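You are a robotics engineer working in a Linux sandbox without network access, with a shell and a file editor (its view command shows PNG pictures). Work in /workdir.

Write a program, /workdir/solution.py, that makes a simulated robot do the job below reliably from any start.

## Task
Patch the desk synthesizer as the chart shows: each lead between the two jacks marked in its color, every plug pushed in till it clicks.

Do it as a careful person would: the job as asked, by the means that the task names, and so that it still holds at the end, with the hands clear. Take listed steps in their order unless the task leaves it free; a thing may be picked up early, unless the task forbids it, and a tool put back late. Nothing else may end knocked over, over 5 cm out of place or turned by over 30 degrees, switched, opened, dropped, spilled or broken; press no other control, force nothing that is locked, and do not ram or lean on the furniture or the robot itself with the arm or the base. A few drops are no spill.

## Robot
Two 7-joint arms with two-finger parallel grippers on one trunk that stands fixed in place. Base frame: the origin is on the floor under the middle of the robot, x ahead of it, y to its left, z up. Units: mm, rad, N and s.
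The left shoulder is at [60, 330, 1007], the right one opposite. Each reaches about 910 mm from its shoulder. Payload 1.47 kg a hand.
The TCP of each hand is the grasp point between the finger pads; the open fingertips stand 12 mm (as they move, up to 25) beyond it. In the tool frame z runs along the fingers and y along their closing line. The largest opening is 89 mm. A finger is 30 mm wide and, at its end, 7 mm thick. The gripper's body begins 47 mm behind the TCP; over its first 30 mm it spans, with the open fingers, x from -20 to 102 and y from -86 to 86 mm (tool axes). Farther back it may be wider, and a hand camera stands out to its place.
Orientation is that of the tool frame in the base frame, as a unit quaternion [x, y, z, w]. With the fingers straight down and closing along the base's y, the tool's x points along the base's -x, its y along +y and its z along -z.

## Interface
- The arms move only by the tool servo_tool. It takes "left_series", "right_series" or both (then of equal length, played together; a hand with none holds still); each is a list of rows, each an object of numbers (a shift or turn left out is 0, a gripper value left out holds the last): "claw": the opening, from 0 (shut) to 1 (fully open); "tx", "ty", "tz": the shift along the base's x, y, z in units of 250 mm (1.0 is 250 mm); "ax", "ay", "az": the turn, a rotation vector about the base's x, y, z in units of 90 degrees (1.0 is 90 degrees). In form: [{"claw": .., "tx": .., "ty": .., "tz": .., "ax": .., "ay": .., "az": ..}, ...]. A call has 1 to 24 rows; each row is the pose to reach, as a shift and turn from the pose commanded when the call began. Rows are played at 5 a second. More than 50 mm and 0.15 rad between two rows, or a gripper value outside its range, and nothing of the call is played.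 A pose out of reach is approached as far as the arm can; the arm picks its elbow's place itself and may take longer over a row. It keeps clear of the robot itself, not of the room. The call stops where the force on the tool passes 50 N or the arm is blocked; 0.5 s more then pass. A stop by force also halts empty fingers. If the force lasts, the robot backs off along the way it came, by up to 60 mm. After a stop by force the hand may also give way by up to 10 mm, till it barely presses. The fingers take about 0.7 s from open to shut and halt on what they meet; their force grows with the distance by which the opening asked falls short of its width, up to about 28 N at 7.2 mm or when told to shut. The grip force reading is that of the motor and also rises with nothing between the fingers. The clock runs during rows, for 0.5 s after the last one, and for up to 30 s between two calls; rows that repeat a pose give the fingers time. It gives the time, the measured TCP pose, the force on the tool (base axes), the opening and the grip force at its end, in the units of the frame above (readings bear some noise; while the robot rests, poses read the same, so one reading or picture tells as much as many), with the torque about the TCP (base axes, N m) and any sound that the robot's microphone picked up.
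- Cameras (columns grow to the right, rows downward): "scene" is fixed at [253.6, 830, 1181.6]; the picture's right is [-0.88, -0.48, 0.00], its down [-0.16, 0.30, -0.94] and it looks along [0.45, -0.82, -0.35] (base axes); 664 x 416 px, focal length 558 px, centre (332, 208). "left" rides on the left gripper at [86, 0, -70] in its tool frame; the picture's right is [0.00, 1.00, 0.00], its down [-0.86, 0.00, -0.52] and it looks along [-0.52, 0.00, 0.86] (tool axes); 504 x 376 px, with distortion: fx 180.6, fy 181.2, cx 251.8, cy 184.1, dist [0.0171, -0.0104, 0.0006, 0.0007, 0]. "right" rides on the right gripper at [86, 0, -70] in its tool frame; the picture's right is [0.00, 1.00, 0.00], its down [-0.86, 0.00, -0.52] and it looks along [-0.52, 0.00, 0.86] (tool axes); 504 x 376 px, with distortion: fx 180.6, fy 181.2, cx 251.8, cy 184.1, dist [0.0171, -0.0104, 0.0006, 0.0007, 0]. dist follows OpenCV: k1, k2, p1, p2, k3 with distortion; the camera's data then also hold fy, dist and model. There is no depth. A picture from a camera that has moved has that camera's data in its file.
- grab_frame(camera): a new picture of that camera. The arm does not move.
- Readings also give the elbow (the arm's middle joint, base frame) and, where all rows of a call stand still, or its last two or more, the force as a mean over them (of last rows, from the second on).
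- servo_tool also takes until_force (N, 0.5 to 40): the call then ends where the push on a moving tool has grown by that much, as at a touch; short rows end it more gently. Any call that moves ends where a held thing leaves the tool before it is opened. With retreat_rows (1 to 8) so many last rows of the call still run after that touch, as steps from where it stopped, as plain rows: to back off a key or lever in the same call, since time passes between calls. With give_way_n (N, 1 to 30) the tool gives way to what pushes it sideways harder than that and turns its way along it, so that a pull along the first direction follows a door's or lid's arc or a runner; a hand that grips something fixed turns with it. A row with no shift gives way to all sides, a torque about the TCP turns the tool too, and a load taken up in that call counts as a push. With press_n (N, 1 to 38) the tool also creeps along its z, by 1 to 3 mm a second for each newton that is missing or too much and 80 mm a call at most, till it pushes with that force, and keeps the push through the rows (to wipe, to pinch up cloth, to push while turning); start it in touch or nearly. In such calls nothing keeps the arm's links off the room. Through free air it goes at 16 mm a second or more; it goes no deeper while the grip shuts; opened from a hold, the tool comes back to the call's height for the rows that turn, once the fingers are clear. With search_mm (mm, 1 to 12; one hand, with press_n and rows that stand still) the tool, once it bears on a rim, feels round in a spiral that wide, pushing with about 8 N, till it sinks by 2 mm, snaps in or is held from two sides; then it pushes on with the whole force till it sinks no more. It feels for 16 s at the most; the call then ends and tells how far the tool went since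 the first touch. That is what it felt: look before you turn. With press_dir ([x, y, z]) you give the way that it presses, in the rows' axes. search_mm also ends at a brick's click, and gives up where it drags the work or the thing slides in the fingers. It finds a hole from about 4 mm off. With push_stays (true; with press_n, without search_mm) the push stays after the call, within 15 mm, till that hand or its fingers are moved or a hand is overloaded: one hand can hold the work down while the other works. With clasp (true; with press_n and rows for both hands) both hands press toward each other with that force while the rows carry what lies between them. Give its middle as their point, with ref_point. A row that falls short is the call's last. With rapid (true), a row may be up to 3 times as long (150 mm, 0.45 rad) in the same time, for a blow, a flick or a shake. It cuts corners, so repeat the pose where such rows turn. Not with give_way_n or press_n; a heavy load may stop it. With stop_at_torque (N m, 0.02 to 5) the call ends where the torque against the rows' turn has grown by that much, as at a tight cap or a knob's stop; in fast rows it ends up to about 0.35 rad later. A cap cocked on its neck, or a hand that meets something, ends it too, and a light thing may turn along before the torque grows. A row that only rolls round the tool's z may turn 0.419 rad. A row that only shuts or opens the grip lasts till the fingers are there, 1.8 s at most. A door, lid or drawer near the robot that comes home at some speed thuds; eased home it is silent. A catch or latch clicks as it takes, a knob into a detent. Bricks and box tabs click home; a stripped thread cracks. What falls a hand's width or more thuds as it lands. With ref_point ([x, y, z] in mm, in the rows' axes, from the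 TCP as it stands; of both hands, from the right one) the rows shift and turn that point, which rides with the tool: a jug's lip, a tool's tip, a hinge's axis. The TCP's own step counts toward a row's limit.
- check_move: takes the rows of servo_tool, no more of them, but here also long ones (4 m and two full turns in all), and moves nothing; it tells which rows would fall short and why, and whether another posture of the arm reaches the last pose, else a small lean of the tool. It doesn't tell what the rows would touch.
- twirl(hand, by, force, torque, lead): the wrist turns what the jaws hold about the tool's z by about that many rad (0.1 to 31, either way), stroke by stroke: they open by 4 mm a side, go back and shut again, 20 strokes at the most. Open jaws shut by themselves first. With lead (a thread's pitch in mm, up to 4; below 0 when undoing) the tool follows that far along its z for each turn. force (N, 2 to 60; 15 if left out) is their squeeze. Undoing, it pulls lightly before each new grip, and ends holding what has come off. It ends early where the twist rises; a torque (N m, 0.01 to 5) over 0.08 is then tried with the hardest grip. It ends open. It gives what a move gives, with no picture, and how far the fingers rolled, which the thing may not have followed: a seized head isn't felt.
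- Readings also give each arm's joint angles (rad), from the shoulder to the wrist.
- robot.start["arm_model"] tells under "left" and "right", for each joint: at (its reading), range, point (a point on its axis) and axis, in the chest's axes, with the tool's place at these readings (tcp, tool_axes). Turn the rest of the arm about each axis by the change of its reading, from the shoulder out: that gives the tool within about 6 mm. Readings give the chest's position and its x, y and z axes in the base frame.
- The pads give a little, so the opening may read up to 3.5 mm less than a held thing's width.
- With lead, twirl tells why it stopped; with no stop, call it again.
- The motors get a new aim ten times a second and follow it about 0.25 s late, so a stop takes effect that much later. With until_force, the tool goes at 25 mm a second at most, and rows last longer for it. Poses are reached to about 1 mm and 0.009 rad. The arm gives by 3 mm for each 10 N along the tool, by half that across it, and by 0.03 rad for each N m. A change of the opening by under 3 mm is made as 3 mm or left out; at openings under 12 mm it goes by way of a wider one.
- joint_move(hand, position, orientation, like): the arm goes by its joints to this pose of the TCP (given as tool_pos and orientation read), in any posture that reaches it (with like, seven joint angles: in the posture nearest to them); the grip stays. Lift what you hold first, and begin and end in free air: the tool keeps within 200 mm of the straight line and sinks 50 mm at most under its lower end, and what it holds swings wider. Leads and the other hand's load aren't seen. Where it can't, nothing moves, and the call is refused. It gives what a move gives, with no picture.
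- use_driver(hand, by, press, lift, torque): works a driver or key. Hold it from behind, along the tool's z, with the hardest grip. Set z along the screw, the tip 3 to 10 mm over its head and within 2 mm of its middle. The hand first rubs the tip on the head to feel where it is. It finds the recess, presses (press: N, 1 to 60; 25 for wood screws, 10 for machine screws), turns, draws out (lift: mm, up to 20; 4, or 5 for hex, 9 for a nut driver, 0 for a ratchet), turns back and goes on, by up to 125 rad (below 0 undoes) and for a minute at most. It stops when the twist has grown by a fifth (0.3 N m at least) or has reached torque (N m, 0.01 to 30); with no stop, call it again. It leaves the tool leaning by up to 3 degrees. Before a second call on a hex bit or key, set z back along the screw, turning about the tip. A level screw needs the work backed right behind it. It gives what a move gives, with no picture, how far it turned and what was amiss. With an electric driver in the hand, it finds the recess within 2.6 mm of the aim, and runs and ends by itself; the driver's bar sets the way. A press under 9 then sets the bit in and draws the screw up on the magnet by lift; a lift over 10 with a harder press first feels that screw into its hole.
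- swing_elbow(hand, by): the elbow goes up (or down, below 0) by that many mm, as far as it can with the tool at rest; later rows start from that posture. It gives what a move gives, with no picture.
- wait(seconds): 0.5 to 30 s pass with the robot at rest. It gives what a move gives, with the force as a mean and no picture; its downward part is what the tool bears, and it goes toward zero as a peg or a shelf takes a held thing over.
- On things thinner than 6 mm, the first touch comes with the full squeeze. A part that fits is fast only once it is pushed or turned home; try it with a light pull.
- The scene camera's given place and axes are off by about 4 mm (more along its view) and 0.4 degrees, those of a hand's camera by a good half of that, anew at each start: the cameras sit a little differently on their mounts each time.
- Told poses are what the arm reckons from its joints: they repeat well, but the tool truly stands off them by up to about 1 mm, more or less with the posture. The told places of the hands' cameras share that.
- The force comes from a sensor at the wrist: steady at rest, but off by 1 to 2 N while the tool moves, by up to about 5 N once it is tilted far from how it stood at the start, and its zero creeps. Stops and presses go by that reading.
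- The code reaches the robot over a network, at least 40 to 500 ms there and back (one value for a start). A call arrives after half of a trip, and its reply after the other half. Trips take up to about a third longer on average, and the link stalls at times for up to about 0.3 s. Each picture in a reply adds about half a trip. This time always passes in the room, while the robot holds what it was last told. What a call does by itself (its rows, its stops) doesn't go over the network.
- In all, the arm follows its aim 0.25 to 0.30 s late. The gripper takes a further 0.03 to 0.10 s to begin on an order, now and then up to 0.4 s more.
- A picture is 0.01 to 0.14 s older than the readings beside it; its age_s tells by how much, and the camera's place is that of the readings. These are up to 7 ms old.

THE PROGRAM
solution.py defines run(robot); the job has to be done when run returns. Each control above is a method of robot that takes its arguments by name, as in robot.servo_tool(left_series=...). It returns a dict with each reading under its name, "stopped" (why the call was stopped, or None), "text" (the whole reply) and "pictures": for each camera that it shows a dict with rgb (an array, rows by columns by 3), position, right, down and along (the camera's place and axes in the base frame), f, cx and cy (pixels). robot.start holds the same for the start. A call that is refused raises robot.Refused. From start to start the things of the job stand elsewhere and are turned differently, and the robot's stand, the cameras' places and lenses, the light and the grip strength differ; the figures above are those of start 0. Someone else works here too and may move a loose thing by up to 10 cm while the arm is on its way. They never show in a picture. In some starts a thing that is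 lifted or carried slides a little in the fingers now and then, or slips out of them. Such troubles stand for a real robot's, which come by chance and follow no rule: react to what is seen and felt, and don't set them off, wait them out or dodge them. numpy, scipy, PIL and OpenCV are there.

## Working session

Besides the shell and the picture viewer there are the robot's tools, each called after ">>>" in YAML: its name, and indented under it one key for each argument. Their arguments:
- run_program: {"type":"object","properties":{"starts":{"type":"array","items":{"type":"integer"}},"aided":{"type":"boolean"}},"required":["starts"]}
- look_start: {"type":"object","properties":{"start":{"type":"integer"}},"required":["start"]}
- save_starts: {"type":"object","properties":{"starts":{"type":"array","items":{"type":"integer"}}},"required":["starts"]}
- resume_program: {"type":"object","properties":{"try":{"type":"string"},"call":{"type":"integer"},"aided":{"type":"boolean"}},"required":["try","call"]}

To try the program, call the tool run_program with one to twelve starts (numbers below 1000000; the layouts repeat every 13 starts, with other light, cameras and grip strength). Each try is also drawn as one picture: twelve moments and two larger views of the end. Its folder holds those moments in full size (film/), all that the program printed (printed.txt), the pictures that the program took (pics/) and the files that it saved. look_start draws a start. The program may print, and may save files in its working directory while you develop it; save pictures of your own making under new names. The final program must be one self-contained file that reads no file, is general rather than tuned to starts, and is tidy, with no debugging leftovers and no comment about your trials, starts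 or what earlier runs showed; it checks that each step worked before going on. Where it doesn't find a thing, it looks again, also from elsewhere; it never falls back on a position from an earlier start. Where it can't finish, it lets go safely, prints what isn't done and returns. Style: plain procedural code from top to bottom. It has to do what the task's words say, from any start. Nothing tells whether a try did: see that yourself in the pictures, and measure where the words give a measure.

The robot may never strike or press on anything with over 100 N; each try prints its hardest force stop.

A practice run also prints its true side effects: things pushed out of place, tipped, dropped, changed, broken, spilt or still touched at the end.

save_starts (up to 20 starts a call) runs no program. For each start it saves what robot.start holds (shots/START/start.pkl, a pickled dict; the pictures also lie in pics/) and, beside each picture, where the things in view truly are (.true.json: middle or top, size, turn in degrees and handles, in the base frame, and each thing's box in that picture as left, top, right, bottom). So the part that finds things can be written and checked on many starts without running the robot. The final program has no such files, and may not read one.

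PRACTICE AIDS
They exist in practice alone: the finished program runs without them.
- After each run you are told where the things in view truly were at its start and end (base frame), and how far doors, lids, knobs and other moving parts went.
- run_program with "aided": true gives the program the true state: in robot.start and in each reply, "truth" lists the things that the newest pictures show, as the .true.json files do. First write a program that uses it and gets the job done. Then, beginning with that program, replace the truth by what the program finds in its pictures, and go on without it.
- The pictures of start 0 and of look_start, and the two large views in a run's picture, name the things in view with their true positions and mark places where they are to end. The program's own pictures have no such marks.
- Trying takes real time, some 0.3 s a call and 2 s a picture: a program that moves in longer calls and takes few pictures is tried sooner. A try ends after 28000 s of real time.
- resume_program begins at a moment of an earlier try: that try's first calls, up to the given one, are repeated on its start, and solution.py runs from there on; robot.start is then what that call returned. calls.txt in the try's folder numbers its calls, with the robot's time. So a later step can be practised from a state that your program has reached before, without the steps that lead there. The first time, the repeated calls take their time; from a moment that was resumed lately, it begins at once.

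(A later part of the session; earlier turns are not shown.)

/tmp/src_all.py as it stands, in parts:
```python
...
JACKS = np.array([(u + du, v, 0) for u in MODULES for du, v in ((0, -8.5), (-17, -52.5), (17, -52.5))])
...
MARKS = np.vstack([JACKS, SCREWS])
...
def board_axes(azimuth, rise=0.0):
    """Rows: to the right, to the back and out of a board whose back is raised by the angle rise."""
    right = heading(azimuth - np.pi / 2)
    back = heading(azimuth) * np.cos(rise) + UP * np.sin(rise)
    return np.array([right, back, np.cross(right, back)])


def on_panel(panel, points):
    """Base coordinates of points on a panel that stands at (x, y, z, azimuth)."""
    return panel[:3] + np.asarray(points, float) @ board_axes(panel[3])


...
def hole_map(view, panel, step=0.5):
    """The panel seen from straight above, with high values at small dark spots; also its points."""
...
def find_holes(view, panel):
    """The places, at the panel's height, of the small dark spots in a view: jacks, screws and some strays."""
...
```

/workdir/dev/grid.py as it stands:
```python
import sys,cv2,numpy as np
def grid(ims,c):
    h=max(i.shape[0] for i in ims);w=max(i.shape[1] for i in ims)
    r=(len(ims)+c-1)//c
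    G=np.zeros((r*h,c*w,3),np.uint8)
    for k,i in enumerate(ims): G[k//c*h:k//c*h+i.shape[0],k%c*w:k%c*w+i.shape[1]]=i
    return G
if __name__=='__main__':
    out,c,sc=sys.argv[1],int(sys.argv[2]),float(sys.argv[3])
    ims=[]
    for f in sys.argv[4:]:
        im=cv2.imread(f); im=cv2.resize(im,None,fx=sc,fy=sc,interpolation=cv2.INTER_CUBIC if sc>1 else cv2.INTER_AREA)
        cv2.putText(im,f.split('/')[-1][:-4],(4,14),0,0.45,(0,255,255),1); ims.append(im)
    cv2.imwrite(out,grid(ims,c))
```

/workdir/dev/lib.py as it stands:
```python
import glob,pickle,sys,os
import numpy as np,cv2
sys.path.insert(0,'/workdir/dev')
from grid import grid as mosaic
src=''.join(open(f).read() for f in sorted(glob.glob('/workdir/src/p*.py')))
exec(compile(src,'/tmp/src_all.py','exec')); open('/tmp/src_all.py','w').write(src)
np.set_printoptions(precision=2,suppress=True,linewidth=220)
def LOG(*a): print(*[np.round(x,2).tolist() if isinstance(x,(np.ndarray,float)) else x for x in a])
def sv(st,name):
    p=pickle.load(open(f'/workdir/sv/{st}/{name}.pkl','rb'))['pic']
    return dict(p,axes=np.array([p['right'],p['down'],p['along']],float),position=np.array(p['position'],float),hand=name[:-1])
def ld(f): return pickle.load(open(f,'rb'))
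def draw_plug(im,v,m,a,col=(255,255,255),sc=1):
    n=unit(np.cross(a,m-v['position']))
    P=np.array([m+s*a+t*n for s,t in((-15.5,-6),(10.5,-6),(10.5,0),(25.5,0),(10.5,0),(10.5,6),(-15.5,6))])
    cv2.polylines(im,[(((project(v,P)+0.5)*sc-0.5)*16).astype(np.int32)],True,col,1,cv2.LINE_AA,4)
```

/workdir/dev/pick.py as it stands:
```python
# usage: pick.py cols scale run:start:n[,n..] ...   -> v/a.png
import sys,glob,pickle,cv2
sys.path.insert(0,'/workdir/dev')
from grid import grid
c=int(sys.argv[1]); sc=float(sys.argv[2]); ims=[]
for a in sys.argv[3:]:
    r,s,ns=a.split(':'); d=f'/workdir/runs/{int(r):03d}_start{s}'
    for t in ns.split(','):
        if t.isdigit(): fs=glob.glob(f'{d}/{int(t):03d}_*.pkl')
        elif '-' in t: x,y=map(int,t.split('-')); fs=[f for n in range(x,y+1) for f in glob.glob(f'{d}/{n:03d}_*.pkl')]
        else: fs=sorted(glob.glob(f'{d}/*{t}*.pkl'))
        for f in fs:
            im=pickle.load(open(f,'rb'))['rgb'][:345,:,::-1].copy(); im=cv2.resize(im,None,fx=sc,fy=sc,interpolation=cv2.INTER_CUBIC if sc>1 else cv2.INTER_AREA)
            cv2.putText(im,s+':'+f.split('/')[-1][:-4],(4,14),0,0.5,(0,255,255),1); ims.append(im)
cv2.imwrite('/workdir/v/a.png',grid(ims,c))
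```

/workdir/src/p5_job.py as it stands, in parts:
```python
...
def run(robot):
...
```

```bash
cd /workdir && ls runs | tail -9 && for s in 0 3 6 8 11 2 5; do echo == $s; grep -E " (above|hole) |TROUBLE" runs/032_start$s/log.txt | cut -c1-110 | awk '{printf "%s | ", $0} END{print ""}' | sed 's/TROUBLE/\nTROUBLE/g' | cut -c1-420 | head -9; done; echo; cut -c1-200 runs/032_start12/log.txt
```

```text
031_start3
032_start0
032_start11
032_start12
032_start2
032_start3
032_start5
032_start6
032_start8
== 0
 103.6 above [0.2, 0.06, 0.01] 11 |  105.5 hole [0.05, 0.04, 0.0] 21 |  148.6 above [0.1, -0.02, 0.0] 6 |  150.4 hole [-0.1, 0.03, 0.01] 15 |  231.7 above [0.14, 0.2, -0.01] 17 |  233.6 hole [0.11, 0.04, 0.0] 34 |  276.1 above [0.1, 0.0, 0.0] 9 |  277.9 hole [0.14, -0.15, -0.0] 14 |  366.8 above [0.12, 0.01, 0.0] 3 |  366.8 
TROUBLE red the synthesizer is not where it was 3.1 11.9 |  399.5 above [-0.14, -0.06, -0.03] 3 |  399.5 
TROUBLE red the synthesizer is not where it was 2.8 11.9 |  432.6 above [0.45, -0.12, -0.03] 3 |  432.6 
TROUBLE red the synthesizer is not where it was 2.8 11.9 |  465.4 above [-0.1, 0.08, -0.02] 3 |  465.4 
TROUBLE red the synthesizer is not where it was 2.8 11.9 |  497.9 above [0.3, -0.23, -0.02] 3 |  497.9 
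TROUBLE red the synthesizer is not where it was 2.8 11.9 |  530.5 above [0.03, 0.13, -0.02] 3 |  530.5 
TROUBLE red the synthesizer is not where it was 2.8 12.2 |  563.2 above [-0.02, -0.29, -0.02] 3 |  563.2 
TROUBLE red the synthesizer is not where it was 2.8 11.9 |  627.5 above [0.15, -0.78, -0.03] 2 |  627.5 
TROUBLE yellow the synthesizer is not where it was 11.9 3.1 |  661.4 above [-1.99, -0.81, -0.03] 2 |  661.4 
== 3
 124.8 above [0.01, 0.09, 0.02] 12 |  127.4 hole [0.15, 0.2, 0.02] 26 |  172.9 above [0.06, 0.28, 0.0] 7 |  175.3 hole [0.08, 0.28, -0.01] 17 |  271.7 above [-0.03, 0.22, -0.01] 16 |  274.3 hole [0.44, 0.16, -0.0] 34 |  331.4 above [-0.13, 0.56, 0.02] 11 |  334.0 hole [0.22, 0.48, 0.03] 20 |  440.2 above [0.25, 0.35, 0.04] 4 |  440.2 
TROUBLE red the synthesizer is not where it was 3.1 12.2 |  481.6 above [-0.05, 0.27, 0.01] 4 |  481.6 
TROUBLE red the synthesizer is not where it was 3.1 12.2 |  522.8 above [-0.1, 0.14, 0.0] 4 |  522.8 
TROUBLE red the synthesizer is not where it was 3.1 11.9 |  565.5 above [-0.58, 0.21, -0.0] 5 |  567.9 hole [-0.53, 0.16, -0.0] 10 |  618.4 above [-0.1, 0.09, 0.0] 5 |  620.6 hole [-0.08, -0.03, -0.02] 12 |  722.4 above [-11.38, 1.81, 0.02] 2 |  722.4 
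TROUBLE yellow the synthesizer is not where it was 11.9 3.1 |  761.5 above [1.43, -6.09, 0.07] 3 |  761.5 
TROUBLE yellow the synthesizer is not where it was 11.9 3.1 |  801.1 above [-10.83, 1.9, 0.02] 2 |  801.1 
TROUBLE yellow the synthesizer is not where it was 11.9 3.1 |  840.8 above [-10.94, 1.82, -0.02] 3 |  840.8 
TROUBLE yellow the synthesizer is not where it was 11.9 3.1 |  880.2 above [-11.26, 2.29, 0.01] 3 |  880.2 
TROUBLE yellow the synthesizer is not where it was 11.9 3.1 |  919.5 above [-1.96, 0.75, -0.07] 2 |  919.5 
== 6
 100.5 above [0.27, -0.0, 0.04] 13 |  102.4 hole [-0.08, 0.03, 0.03] 26 |  140.4 above [4.89, -4.49, 0.02] 2 |  140.4 
TROUBLE green the synthesizer is not where it was 3.2 12.0 |  172.5 above [-0.69, 0.02, -0.04] 8 |  174.3 hole [-0.44, -0.02, -0.05] 18 |  278.8 above [-0.27, 0.07, -0.04] 15 |  280.7 hole [-0.26, 0.02, -0.05] 31 |  327.3 above [-0.44, 0.41, -0.04] 9 |  330.0 hole [-0.0, -0.03, -0.04] 17 |  390.2 
TROUBLE red the robot refused joint_move: it found no way there; nothing moved 2.8 30.0 |  422.7 above [-0.55, -1.19, -0.01] 2 |  422.7 
TROUBLE red the synthesizer is not where it was 2.8 12.0 |  455.9 above [-0.24, 4.96, 0.05] 3 |  455.9 
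TROUBLE red the synthesizer is not where it was 2.8 12.4 |  488.9 above [-3.1, -0.66, -0.07] 1 |  488.9 
TROUBLE red the synthesizer is not where it was 2.8 12.4 |  521.8 above [-2.24, -0.32, -0.07] 1 |  521.8 
TROUBLE red the synthesizer is not where it was 2.8 12.4 |  555.1 above [-2.23, -0.5, -0.07] 1 |  555.1 
TROUBLE red the synthesizer is not where it was 2.8 12.4 |  588.6 above [-0.47, -0.59, 0.01] 3 |  588.6 
TROUBLE red the synthesizer is not where it was 2.8 12.4 |  623.9 
== 8
  68.5 
TROUBLE green the fingers missed the cable 15.6 88.8 |  124.7 above [0.09, -0.08, 0.02] 11 |  126.7 hole [0.34, 0.17, 0.0] 23 |  165.4 above [-0.03, 0.25, -0.01] 8 |  167.3 hole [0.19, 0.11, -0.0] 17 |  251.7 above [0.16, 0.27, -0.02] 14 |  253.6 hole [0.28, 0.23, -0.02] 29 |  304.3 above [0.49, -0.01, -0.02] 9 |  306.3 hole [0.29, 0.24, -0.03] 15 |  374.0 
TROUBLE red the fingers missed the cable 16.4 29.6 |  427.6 above [-7.22, -2.28, -0.07] 3 |  427.6 
TROUBLE red the synthesizer is not where it was 3.2 12.4 |  464.0 above [-6.71, -3.05, -0.07] 5 |  464.0 
TROUBLE red the synthesizer is not where it was 3.2 12.4 |  498.7 above [8.3, 1.9, -0.01] 5 |  498.7 
TROUBLE red the synthesizer is not where it was 3.2 12.4 |  533.5 above [5.47, 1.96, 0.01] 3 |  533.5 
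TROUBLE red the synthesizer is not where it was 3.2 12.4 |  568.1 above [-4.99, -2.02, -0.03] 4 |  568.1 
TROUBLE red the synthesizer is not where it was 3.2 12.4 |  602.8 above [-13.06, -5.72, -0.07] 3 |  602.8 
TROUBLE red the synthesizer is not where it was 3.2 12.4 |  641.1 
== 11
 106.6 above [0.32, 0.35, 0.01] 14 |  108.6 hole [0.34, 0.16, 0.01] 31 |  147.2 above [-0.02, 0.01, 0.01] 7 |  149.2 hole [0.29, 0.06, 0.02] 17 |  235.6 above [-0.09, 0.32, -0.01] 17 |  237.6 hole [0.35, 0.04, 0.02] 35 |  289.5 above [-0.06, -0.09, 0.04] 11 |  291.5 hole [0.35, -0.09, 0.03] 19 |  380.6 above [0.39, 0.01, -0.01] 7 |  382.5 hole [0.5, 0.07, 0.01] 12 |  425.0 above [-0.1, -0.22, -0.01] 4 |  425.0 
TROUBLE red the synthesizer is not where it was 2.7 12.0 |  457.1 above [0.0, -0.75, -0.02] 5 |  458.9 hole [0.08, -0.83, -0.02] 12 |  541.3 above [-1.28, -0.6, -0.07] 2 |  541.3 
TROUBLE yellow the synthesizer is not where it was 12.3 2.7 |  579.8 above [-6.4, 1.83, -0.07] 2 |  579.8 
TROUBLE yellow the synthesizer is not where it was 12.3 2.7 |  616.4 above [-1.09, -0.34, -0.04] 2 |  616.4 
TROUBLE yellow the synthesizer is not where it was 12.3 2.7 |  654.3 above [-12.05, -0.26, 0.03] 1 |  654.3 
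TROUBLE yellow the synthesizer is not where it was 12.3 2.7 |  692.1 above [-1.29, -0.99, -0.07] 2 |  692.1 
TROUBLE yellow the synthesizer is not where it was 12.3 2.7 |  729.3 above [-8.87, 2.01, 0.03] 2 |  729.3 
TROUBLE yellow the synthesizer is not where it was 12.3 2.7 |  766.1 above [-11.41, -0.2, 0.03] 2 |  766.1 
TROUBLE yellow the synthesizer is not where it was 12.3 2.7 |  835.0 above [-0.53, -0.27, -0.02] 9 |  837.2 hole [-0.08, -0.21, -0.0] 21 |  873.7 above [-0.26, 0.04, -0.02] 9 |  875.6 hole [-0.06, -0.19, -0.02] 19 |  964.8 above [0.15, -0.59, -0.02] 12 |  966.7 hole [0.14, -0.39, -0.01] 23 | 1006.1 above [-0.27, -0.37, -0.02] 11 | 1008.0 hole [-0.42, -0.45, -0.03] 20 | 
== 2
  75.4 
TROUBLE green the fingers missed the cable 15.7 88.8 |   96.1 
TROUBLE green the fingers missed the cable 16.0 88.8 |  116.0 
TROUBLE green the fingers missed the cable 15.7 88.8 |  170.1 above [-0.25, -0.14, -0.0] 11 |  172.4 hole [-0.25, -0.04, -0.02] 26 |  215.2 above [0.01, 0.05, -0.01] 6 |  217.5 hole [-0.24, 0.22, -0.02] 14 |  310.5 above [0.22, 0.19, 0.01] 15 |  312.8 hole [0.28, 0.03, -0.0] 31 |  369.4 above [-0.04, 0.28, -0.02] 10 |  371.7 hole [0.06, 0.28, -0.01] 18 |  470.6 above [-0.22, 0.12, 0.02] 6 |  472.9 hole [-0.79, 0.06, 
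TROUBLE yellow the synthesizer is not where it was 12.3 3.1 |  634.0 
TROUBLE fatal the synthesizer is not to be seen | 
== 5
 107.1 above [-0.32, -0.1, -0.02] 11 |  109.1 hole [-0.25, -0.16, -0.02] 23 |  151.0 above [0.08, -0.02, -0.0] 6 |  153.0 hole [-0.03, -0.01, 0.01] 15 |  245.9 above [-0.13, -0.16, 0.01] 16 |  247.9 hole [0.0, 0.03, 0.0] 32 |  293.7 above [0.07, 0.04, 0.03] 9 |  295.7 hole [0.08, 0.19, 0.02] 13 |  357.8 
TROUBLE red the fingers missed the cable 16.1 30.0 |  374.7 
TROUBLE red the fingers missed the cable 15.6 30.0 |  391.4 
TROUBLE red the fingers missed the cable 16.1 30.0 |  429.8 
TROUBLE red the lead is not to be seen on the table 88.8 88.8 |  468.2 
TROUBLE red the lead is not to be seen on the table 88.8 88.8 |  506.3 
TROUBLE red the lead is not to be seen on the table 88.8 88.8 |  544.0 
TROUBLE red the lead is not to be seen on the table 88.8 88.8 |  597.4 above [-11.37, 2.88, -0.01] 2 |  597.4 
TROUBLE yellow the synthesizer is not where it was 12.0 2.9 |  619.7 

   3.6 posture left [0.297, 0.033, -0.321, 2.33, 0.164, 0.173, -0.176] [122.0, 329.0, 1298.0]
   4.5 look 1 left table
   7.2 posture left [-0.014, 0.389, -0.424, 2.536, -1.04, -1.403, 0.297] [215.2, 354.0, 1260.2]
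  10.5 posture right [0.26, 0.033, -0.288, 2.332, 0.122, 0.169, -0.138] [122.0, -329.1, 1298.1]
  11.4 look 2 right table
  14.1 posture right [-0.003, 0.389, -0.44, 2.532, -1.045, -1.403, 0.304] [214.9, -353.2, 1259.9]
  16.9 look 3 left panel
  16.9 design [720.0, -95.0, 796.7, 0.0] 1.92
  16.9 panel [723.49, -91.36, 798.32] -0.98 [0.05, 0.14, 0.83] [0.01, 0.0, -0.0] [0.0, 0.0, 0.0] [0.0, 0.0, 0.0] [4] 0.14
  19.7 look 4 left panel
  19.7 design [720.0, -95.0, 796.7, 0.0] 1.82
  19.7 panel [720.0, -95.0, 796.7] 0.0 [0.0, 0.0, 0.0] [0.0, 0.0, 0.0] [0.0, 0.0, 0.0] [0.0, 0.0, 0.0] [0] 0
  23.4 look 5 left panel
  23.4 design [720.0, -90.0, 796.7, 0.0] 1.85
  23.4 panel [722.36, -91.0, 798.78] -0.88 [0.01, 0.21, 0.94] [0.02, -0.01, 0.01] [0.0, 0.0, 0.0] [0.0, 0.0, 0.0] [6] 0.11
  28.0 look 6 left panel
  28.0 design [715.0, -95.0, 796.7, 0.0] 1.62
  28.0 panel [715.0, -95.0, 796.7] 0.0 [0.0, 0.0, 0.0] [0.0, 0.0, 0.0] [0.0, 0.0, 0.0] [0.0, 0.0, 0.0] [0] 0
  28.0 TROUBLE fatal the synthesizer is not to be seen
```

```bash
cd /workdir && for s in 0 3 6 8 11 5 2; do echo == $s $(ls runs/032_start$s | grep -E "above_(red|yellow)" | head -20 | tr '\n' ' ' | sed 's/.pkl//g;s/_above//g' | cut -c1-300); done; python - <<'E'
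import glob,subprocess
a=[]
for s,c in((0,'red'),(6,'red'),(8,'red'),(0,'yellow'),(3,'yellow'),(11,'yellow'),(5,'yellow'),(2,'yellow'),(6,'yellow')):
    f=sorted(glob.glob(f'runs/032_start{s}/*above_{c}.pkl'))[0]; a.append(f"32:{s}:{int(f.split('/')[-1][:3])}")
subprocess.run(['python','dev/pick.py','3','1.25']+a)
E
```

```text
== 0 058_r_red 067_r_red 076_r_red 085_r_red 094_r_red 103_r_red 112_r_red 124_l_yellow 133_l_yellow 142_l_yellow 151_l_yellow 160_l_yellow 169_l_yellow 178_l_yellow
== 3 058_r_red 067_r_red 076_r_red 085_r_red 092_r_red 104_l_yellow 113_l_yellow 122_l_yellow 131_l_yellow 140_l_yellow 149_l_yellow 158_l_yellow
== 6 070_r_red 079_r_red 088_r_red 097_r_red 106_r_red 115_r_red 130_l_yellow 139_l_yellow 148_l_yellow 157_l_yellow 166_l_yellow 175_l_yellow
== 8 066_r_red 075_r_red 084_r_red 093_r_red 102_r_red 111_r_red
== 11 058_r_red 065_r_red 074_r_red 085_l_yellow 094_l_yellow 103_l_yellow 112_l_yellow 121_l_yellow 130_l_yellow 139_l_yellow
== 5 115_l_yellow
== 2 070_r_red 077_r_red 088_l_yellow
```

View /workdir/v/a.png

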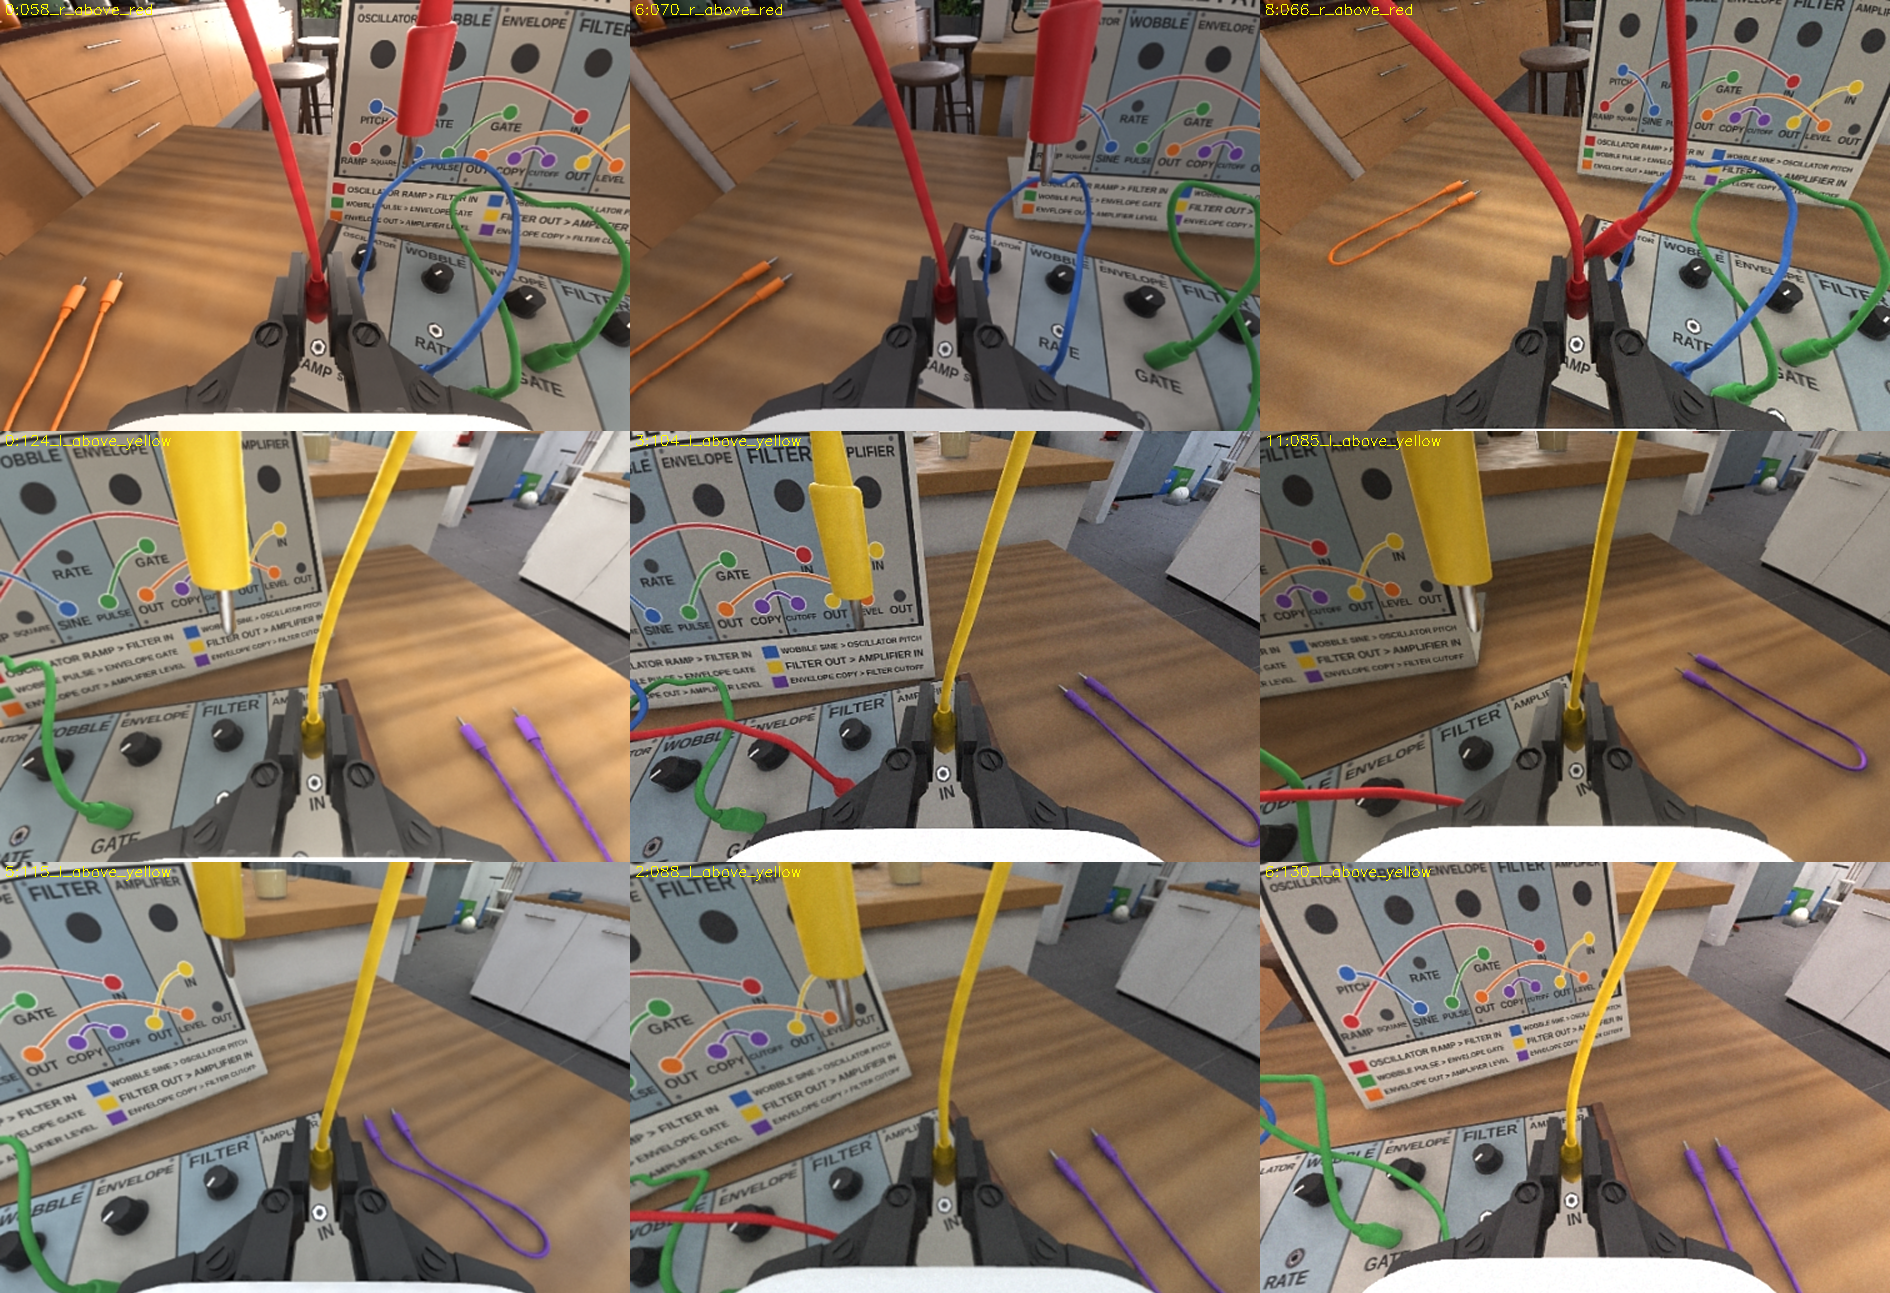

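```bash
cd /workdir && cat > dev/t7.py <<'E'
exec(open('/workdir/dev/lib.py').read())
LOG=lambda *a:None
patch={'red':[1,9],'orange':[7,13],'yellow':[11,12],'green':[5,6],'blue':[0,4],'purple':[8,10]}
for d in sorted(glob.glob('/workdir/runs/'+sys.argv[1]+'*')):
    out=[]
    for f in sorted(glob.glob(d+'/*above_*.pkl')):
        v=ld(f); c=f.split('_')[-1][:-4]; P=v['st']['panel']; p,R=v['poses'][v['hand']]
        j=min(patch[c],key=lambda j:np.linalg.norm((on_panel(P,JACKS[j])-p-R@v['st']['held'][v['hand']][0])[:2]))
        H=find_holes(v,P); g=H-on_panel(P,JACKS[j]); k=np.argsort(np.linalg.norm(g,axis=1))
        depth=hole_map(v,P)[0]; u=(H[k[0]]-P[:3])@board_axes(P[3]).T; dd=depth[int(round((u[0]+190)*2))-2:,int(round((u[1]+105)*2))-2:][:5,:5].max()
        n=int((np.linalg.norm(on_panel(P,MARKS)[:,None]-H,axis=2).min(1)<2).sum())
        out.append(f"{f.split('/')[-1][:3]} j{j} ({g[k[0],0]:.1f},{g[k[0],1]:.1f}) d{dd:.1f} n{n}/{len(H)}")
    print(d.split('/')[-1],' | '.join(out))
E
python dev/t7.py 032
```

```text
032_start0 022 j5 (0.1,0.0) d0.9 n11/42 | 029 j6 (0.1,-0.0) d1.0 n6/25 | 040 j4 (0.2,0.2) d0.8 n17/32 | 047 j0 (0.1,-0.0) d0.9 n9/22 | 058 j1 (0.1,-0.1) d1.0 n3/20 | 067 j1 (-0.0,-0.2) d1.0 n3/22 | 076 j1 (0.5,-0.2) d0.9 n3/21 | 085 j1 (-0.0,-0.1) d1.0 n3/24 | 094 j1 (0.4,-0.4) d0.9 n3/22 | 103 j1 (0.1,-0.1) d1.0 n3/26 | 112 j1 (0.0,-0.4) d1.0 n3/24 | 124 j12 (0.3,-0.7) d0.9 n2/15 | 133 j12 (-1.9,-0.7) d0.9 n1/14 | 142 j12 (-1.2,-0.5) d0.9 n2/14 | 151 j12 (-1.7,-0.7) d0.9 n2/14 | 160 j12 (-1.6,-0.8) d0.9 n1/14 | 169 j12 (-1.3,-0.9) d0.9 n1/18 | 178 j12 (-1.0,-0.7) d0.9 n2/17 | 190 j10 (-1.1,-0.3) d0.9 n11/32 | 197 j8 (-1.1,-0.4) d0.8 n14/38 | 208 j7 (-1.0,-0.5) d0.9 n9/38 | 215 j13 (-1.3,-0.5) d0.9 n5/33
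032_start11 022 j5 (0.3,0.4) d0.9 n14/42 | 029 j6 (-0.1,0.0) d0.9 n7/23 | 040 j4 (-0.1,0.4) d1.0 n17/41 | 047 j0 (-0.1,-0.0) d1.0 n11/31 | 058 j1 (0.4,-0.0) d0.8 n7/27 | 065 j9 (-0.1,-0.1) d0.8 n4/31 | 074 j9 (-0.0,-0.7) d0.8 n5/36 | 085 j12 (-0.2,-0.4) d0.9 n1/23 | 094 j12 (-0.5,-0.4) d0.9 n1/24 | 103 j12 (-0.9,-0.2) d0.9 n1/26 | 112 j12 (-0.7,-0.2) d0.9 n1/23 | 121 j12 (-0.5,-0.6) d0.9 n1/23 | 130 j12 (-0.6,-0.4) d0.9 n1/23 | 139 j12 (-0.1,-0.2) d0.9 n1/24 | 151 j10 (-0.6,-0.2) d0.9 n9/42 | 158 j8 (-0.2,0.0) d0.9 n9/43 | 169 j7 (0.2,-0.6) d0.8 n12/30 | 176 j13 (-0.2,-0.4) d0.8 n10/30
032_start12 
032_start2 034 j5 (-0.2,-0.1) d0.8 n11/44 | 041 j6 (-0.0,0.1) d0.9 n6/26 | 052 j4 (0.2,0.2) d0.7 n15/27 | 059 j0 (0.1,0.2) d0.7 n10/20 | 070 j1 (-0.3,0.1) d0.9 n6/27 | 077 j9 (0.0,0.1) d0.8 n5/29 | 088 j12 (0.1,-0.0) d0.7 n1/12
032_start3 022 j5 (0.0,0.1) d0.9 n12/62 | 029 j6 (0.1,0.3) d0.8 n7/34 | 040 j4 (-0.1,0.2) d0.8 n16/76 | 047 j0 (-0.1,0.5) d0.9 n11/52 | 058 j1 (0.1,0.4) d0.8 n4/33 | 067 j1 (-0.1,0.2) d0.8 n4/40 | 076 j1 (-0.1,0.1) d0.8 n4/33 | 085 j1 (-0.6,0.1) d0.8 n5/29 | 092 j9 (-0.1,0.1) d0.8 n5/38 | 104 j12 (-0.2,0.2) d0.8 n2/31 | 113 j12 (0.2,0.4) d0.8 n2/29 | 122 j12 (0.4,0.3) d0.8 n2/31 | 131 j12 (0.5,0.4) d0.9 n2/32 | 140 j12 (0.6,0.6) d0.9 n2/34 | 149 j12 (0.1,0.4) d0.8 n2/29 | 158 j12 (0.2,0.3) d0.9 n2/33 | 170 j10 (0.1,0.1) d0.9 n9/68 | 177 j8 (-0.3,0.2) d0.8 n11/78 | 188 j7 (-0.0,0.4) d0.8 n8/56 | 195 j13 (0.3,0.2) d0.8 n10/43
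032_start5 024 j5 (-0.4,-0.1) d0.7 n11/28 | 031 j6 (0.0,0.0) d0.7 n6/18 | 042 j4 (-0.2,-0.1) d0.8 n16/27 | 049 j0 (0.0,0.0) d0.8 n9/23 | 115 j12 (0.1,0.4) d0.8 n1/18
032_start6 022 j5 (0.0,0.0) d0.8 n13/38 | 029 j6 (-9.3,-5.4) d0.9 n0/23 | 038 j6 (-0.6,0.3) d0.2 n8/20 | 049 j4 (-0.2,0.0) d0.9 n15/48 | 056 j0 (-0.3,0.2) d0.8 n9/40 | 070 j1 (-0.4,-0.8) d0.8 n2/16 | 079 j1 (0.4,-0.7) d0.8 n3/25 | 088 j1 (-1.0,-0.3) d0.8 n2/16 | 097 j1 (-0.2,0.0) d0.8 n2/14 | 106 j1 (-0.2,-0.2) d0.8 n2/15 | 115 j1 (-0.5,-0.6) d0.8 n3/21 | 130 j12 (0.6,-0.2) d0.9 n2/30 | 139 j12 (0.4,0.1) d0.9 n2/27 | 148 j12 (0.8,-0.0) d0.9 n2/29 | 157 j12 (0.7,0.3) d0.8 n2/27 | 166 j12 (0.6,0.3) d0.9 n2/28 | 175 j12 (0.5,-0.2) d0.9 n2/23 | 187 j10 (0.4,-0.1) d0.9 n12/46 | 194 j8 (0.5,0.0) d0.9 n14/38 | 205 j7 (-0.1,0.4) d0.8 n9/26 | 212 j13 (0.0,0.9) d0.8 n11/27
032_start8 026 j5 (0.0,-0.0) d0.9 n11/62 | 033 j6 (0.0,0.4) d0.9 n8/50 | 044 j4 (0.2,0.2) d0.7 n14/25 | 051 j0 (0.6,-0.1) d0.7 n9/16 | 066 j1 (0.5,0.4) d1.0 n3/46 | 075 j1 (0.7,-0.2) d0.9 n3/38 | 084 j1 (0.8,0.0) d1.0 n3/48 | 093 j1 (0.4,-0.6) d1.0 n3/45 | 102 j1 (0.4,0.0) d1.0 n3/40 | 111 j1 (0.9,-1.0) d1.0 n3/44
```

```bash
cd /workdir && f(){ awk -v a=$2 -v b=$3 '$1>=a && $1<=b' runs/032_start$1/log.txt | grep -v " posture\| lying" | cut -c1-190; }; echo == 2; f 2 56 140; echo == 5; f 5 335 395; echo == 8; f 8 50 90;  f 8 350 400
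```

```text
== 2
  61.1 look 14 left table
  61.1 hold left green 0.67 [144.61, 129.06] 106.17 4.0 1.0 False [622.0, 184.0, 741.88] [0.82, -0.57, 0.0]
  66.8 look 15 left near_green
  66.8 near [625.0, 184.0, 741.88] [0.82, -0.57, 0.0] 0.7322041
  70.0    ! servo_tool stopped in row 2 (left hand): the force on the tool changed by as much as was asked; the c None
  70.0 touch [-0.33, 0.01, 2.54] [-0.3, -0.2, 0.9]
  71.2    ! servo_tool stopped in row 2 (left hand): the force on the tool changed by as much as was asked; the c None
  71.2 touch [-0.13, 0.01, 2.54] [0.0, 0.1, 0.5]
  72.4    ! servo_tool stopped in row 2 (left hand): the force on the tool changed by as much as was asked; the c None
  72.4 touch [-0.13, -0.19, 2.54] [-0.2, 0.0, 1.3]
  72.4 picked 15.7
  75.4 TROUBLE green the fingers missed the cable 15.7 88.8
  75.4 look 16 left trouble
  75.4 look 17 right trouble
  75.4 hold left green 0.4 [144.86, 141.73] 148.69 4.0 1.0 False [640.0, 226.0, 741.88] [0.87, -0.5, 0.0]
  81.6 look 18 left table
  81.6 hold left green 0.31 [145.89, 144.86] 148.69 4.0 1.0 False [640.0, 226.0, 741.88] [0.87, -0.5, 0.0]
  87.3 look 19 left near_green
  87.3 near [634.0, 229.0, 741.88] [0.91, -0.42, 0.0] 0.44149116
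  90.6    ! servo_tool stopped in row 2 (left hand): the force on the tool changed by as much as was asked; the c None
  90.6 touch [0.65, -0.23, 3.34] [-0.7, -0.2, 1.5]
  91.9    ! servo_tool stopped in row 2 (left hand): the force on the tool changed by as much as was asked; the c None
  91.9 touch [0.55, -0.33, 3.14] [-0.3, 0.4, 1.7]
  93.1    ! servo_tool stopped in row 2 (left hand): the force on the tool changed by as much as was asked; the c None
  93.1 touch [0.55, -0.33, 3.14] [0.2, 0.0, 1.3]
  93.1 picked 16.0
  96.1 TROUBLE green the fingers missed the cable 16.0 88.8
  96.1 look 20 left trouble
  96.1 look 21 right trouble
  96.1 hold left green 0.09 [114.68, 126.76] 96.65 4.0 1.0 False [638.0, 174.0, 741.88] [0.82, -0.57, 0.0]
 101.8 look 22 left table
 101.8 hold left green 0.12 [114.68, 126.76] 96.59 4.0 1.0 False [636.0, 174.0, 741.88] [0.82, -0.57, 0.0]
 107.4 look 23 left near_green
 107.4 near [630.0, 181.0, 741.88] [0.82, -0.57, 0.0] 0.768926
 110.5    ! servo_tool stopped in row 2 (left hand): the force on the tool changed by as much as was asked; the c None
 110.5 touch [0.67, 0.21, 3.04] [-0.5, 0.0, 0.9]
 111.8    ! servo_tool stopped in row 2 (left hand): the force on the tool changed by as much as was asked; the c None
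 111.8 touch [0.77, 0.21, 2.94] [-0.2, -0.1, 1.3]
 113.0    ! servo_tool stopped in row 2 (left hand): the force on the tool changed by as much as was asked; the c None
 113.0 touch [0.77, 0.21, 2.94] [0.2, 0.3, 1.2]
 113.0 picked 15.7
 116.0 TROUBLE green the fingers missed the cable 15.7 88.8
 116.0 look 24 left trouble
 116.0 look 25 right trouble
 116.0 hold left green 0.06 [147.2, 156.95] 115.8 4.0 1.0 False [610.0, 194.0, 741.88] [0.77, -0.64, 0.0]
 122.1 look 26 left table
 122.1 hold left green 0.05 [160.21, 147.91] 113.75 4.0 1.0 False [608.0, 192.0, 741.88] [0.87, -0.5, 0.0]
 127.3 look 27 left near_green
 127.3 near [619.0, 187.0, 741.88] [0.87, -0.5, 0.0] 0.602515
 130.5    ! servo_tool stopped in row 2 (left hand): the force on the tool changed by as much as was asked; the c None
 130.5 touch [-0.22, 0.01, 1.14] [0.0, -0.1, 0.2]
 131.7 picked 3.1
 133.4 raised 3.1 [0.0, 0.5, 0.2]
== 5
 338.0 look 51 left end_blue
 340.7 hold left red 0.88 [133.58, 144.07] 244.09 4.0 1.0 False [556.0, 312.0, 741.81] [0.87, -0.5, 0.0]
 345.5 look 52 left table
 348.9 look 53 left table
 348.9 hold left red 0.12 [130.61] 191.24 4.0 1.0 False [548.0, 240.0, 741.81] [1.0, 0.0, 0.0]
 354.4 look 54 left near_red
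 357.8 TROUBLE red the fingers missed the cable 16.1 30.0
 357.8 look 55 left trouble
 357.8 look 56 right trouble
 357.8 hold left red -0.03 [146.55] 202.64 4.0 1.0 False [532.0, 240.0, 741.81] [1.0, -0.09, 0.0]
 362.7 look 57 left table
 366.1 look 58 left table
 366.1 hold left red -0.07 [148.35] 202.64 4.0 1.0 False [532.0, 240.0, 741.81] [1.0, -0.09, 0.0]
 371.4 look 59 left near_red
 374.7 TROUBLE red the fingers missed the cable 15.6 30.0
 374.7 look 60 left trouble
 374.7 look 61 right trouble
 374.7 hold left red -0.23 [117.0] 180.54 4.0 1.0 False [564.0, 240.0, 741.81] [1.0, 0.09, 0.0]
 379.4 look 62 left table
 383.1 look 63 left table
 383.1 hold left red -0.13 [117.0] 180.54 4.0 1.0 False [564.0, 240.0, 741.81] [1.0, 0.09, 0.0]
 388.2 look 64 left near_red
 391.4 TROUBLE red the fingers missed the cable 16.1 30.0
 391.4 look 65 left trouble
 391.4 look 66 right trouble
 391.4 hold left red -0.42 [108.09] 199.37 4.0 1.0 False [570.0, 268.0, 741.81] [1.0, -0.09, 0.0]
== 8
  55.8 look 14 left table
  55.8 hold left green 0.1 [137.96, 144.28] 36.91 4.0 1.0 True [590.0, 128.0, 741.81] [0.91, 0.42, 0.0]
  61.1 look 15 left near_green
  61.1 near [590.0, 127.0, 741.81] [0.91, 0.42, 0.0] 1.0
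  63.7    ! servo_tool stopped in row 2 (left hand): the force on the tool changed by as much as was asked; the c None
  63.7 touch [0.65, 0.23, 2.9] [0.2, -0.1, 0.7]
  64.8    ! servo_tool stopped in row 2 (left hand): the force on the tool changed by as much as was asked; the c None
  64.8 touch [0.35, 0.13, 2.8] [0.1, 0.1, 0.5]
  65.8    ! servo_tool stopped in row 2 (left hand): the force on the tool changed by as much as was asked; the c None
  65.8 touch [0.25, 0.03, 2.6] [-0.6, 0.8, 0.6]
  65.8 picked 15.6
  68.5 TROUBLE green the fingers missed the cable 15.6 88.8
  68.5 look 16 left trouble
  68.5 look 17 right trouble
  68.5 hold left green -0.13 [122.77, 130.08] 37.03 4.0 1.0 True [604.0, 134.0, 741.81] [0.94, 0.34, 0.0]
  73.8 look 18 left table
  73.8 hold left green -0.18 [120.88, 126.08] 36.7 4.0 1.0 True [606.0, 134.0, 741.81] [0.94, 0.34, 0.0]
  78.8 look 19 left near_green
  78.8 near [606.0, 134.0, 741.81] [0.94, 0.34, 0.0] 1.0
  81.5    ! servo_tool stopped in row 2 (left hand): the force on the tool changed by as much as was asked; the c None
  81.5 touch [-0.32, 0.79, 1.4] [-0.2, 0.3, 0.3]
  82.6 picked 2.4
  88.5 raised 2.4 [0.0, -0.1, -0.4]
 353.1 look 53 left end_blue
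 355.7 hold left red -0.33 [114.09, 154.36] 132.23 12.0 1.0 False [734.0, 214.0, 741.81] [1.0, -0.09, 0.0]
 355.7 hold right red -5.81 [21.91, 9.8] 46.82 114.59 -1.0 False [822.0, 100.0, 741.81] [0.94, 0.34, 0.0]
 360.4 look 54 left table
 360.4 hold left red -0.2 [156.54, 118.22] 127.44 12.0 1.0 False [728.0, 210.0, 741.81] [0.98, 0.17, 0.0]
 365.0 look 55 left near_red
 365.0 near [724.0, 198.0, 741.81] [0.64, 0.77, 0.0] 0.33556348
 369.2    ! servo_tool stopped in row 2 (left hand): the force on the tool changed by as much as was asked; the c None
 369.2 touch [0.62, -0.23, 4.22] [-0.1, -0.1, 1.3]
 370.2    ! servo_tool stopped in row 2 (left hand): the force on the tool changed by as much as was asked; the c None
 370.2 touch [0.72, -0.43, 4.32] [-0.1, 0.1, 1.5]
 371.3    ! servo_tool stopped in row 2 (left hand): the force on the tool changed by as much as was asked; the c None
 371.3 touch [0.82, -0.53, 4.32] [0.1, 0.0, 1.0]
 371.3 picked 16.4
 374.0 TROUBLE red the fingers missed the cable 16.4 29.6
 374.0 look 56 left trouble
 374.0 look 57 right trouble
 374.0 hold left red -0.31 [130.8, 95.6] 94.87 24.0 1.0 False [736.0, 176.0, 741.81] [0.5, -0.87, 0.0]
 374.0 hold right red -5.81 [21.91, 9.8] 46.82 114.59 -1.0 False [822.0, 100.0, 741.81] [0.94, 0.34, 0.0]
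 380.0 look 58 left table
 380.0 hold left red -0.4 [93.72, 129.06] 94.87 24.0 1.0 False [736.0, 176.0, 741.81] [0.5, -0.87, 0.0]
 385.6 look 59 left near_red
 385.6 near [737.0, 175.0, 741.81] [0.5, -0.87, 0.0] 1.0
 388.3    ! servo_tool stopped in row 2 (left hand): the force on the tool changed by as much as was asked; the c None
 388.3 touch [0.03, -0.17, 0.25] [0.2, 0.0, 0.5]
 389.3 picked 2.8
 391.0 raised 2.8 [-0.2, -0.2, -0.2]
 397.5 look 60 left up_red
 399.9 lifted 2.8 [-0.4, 0.1, -0.7] [0.208, 0.059, 0.271, 1.538, 0.031, 0.71, -1.127]
```

```bash
cd /workdir && python dev/pick.py 4 0.95 32:2:14,15,19,27 32:5:1,53,54,59 32:8:14,15,54,55
```

```text
(no output)
```

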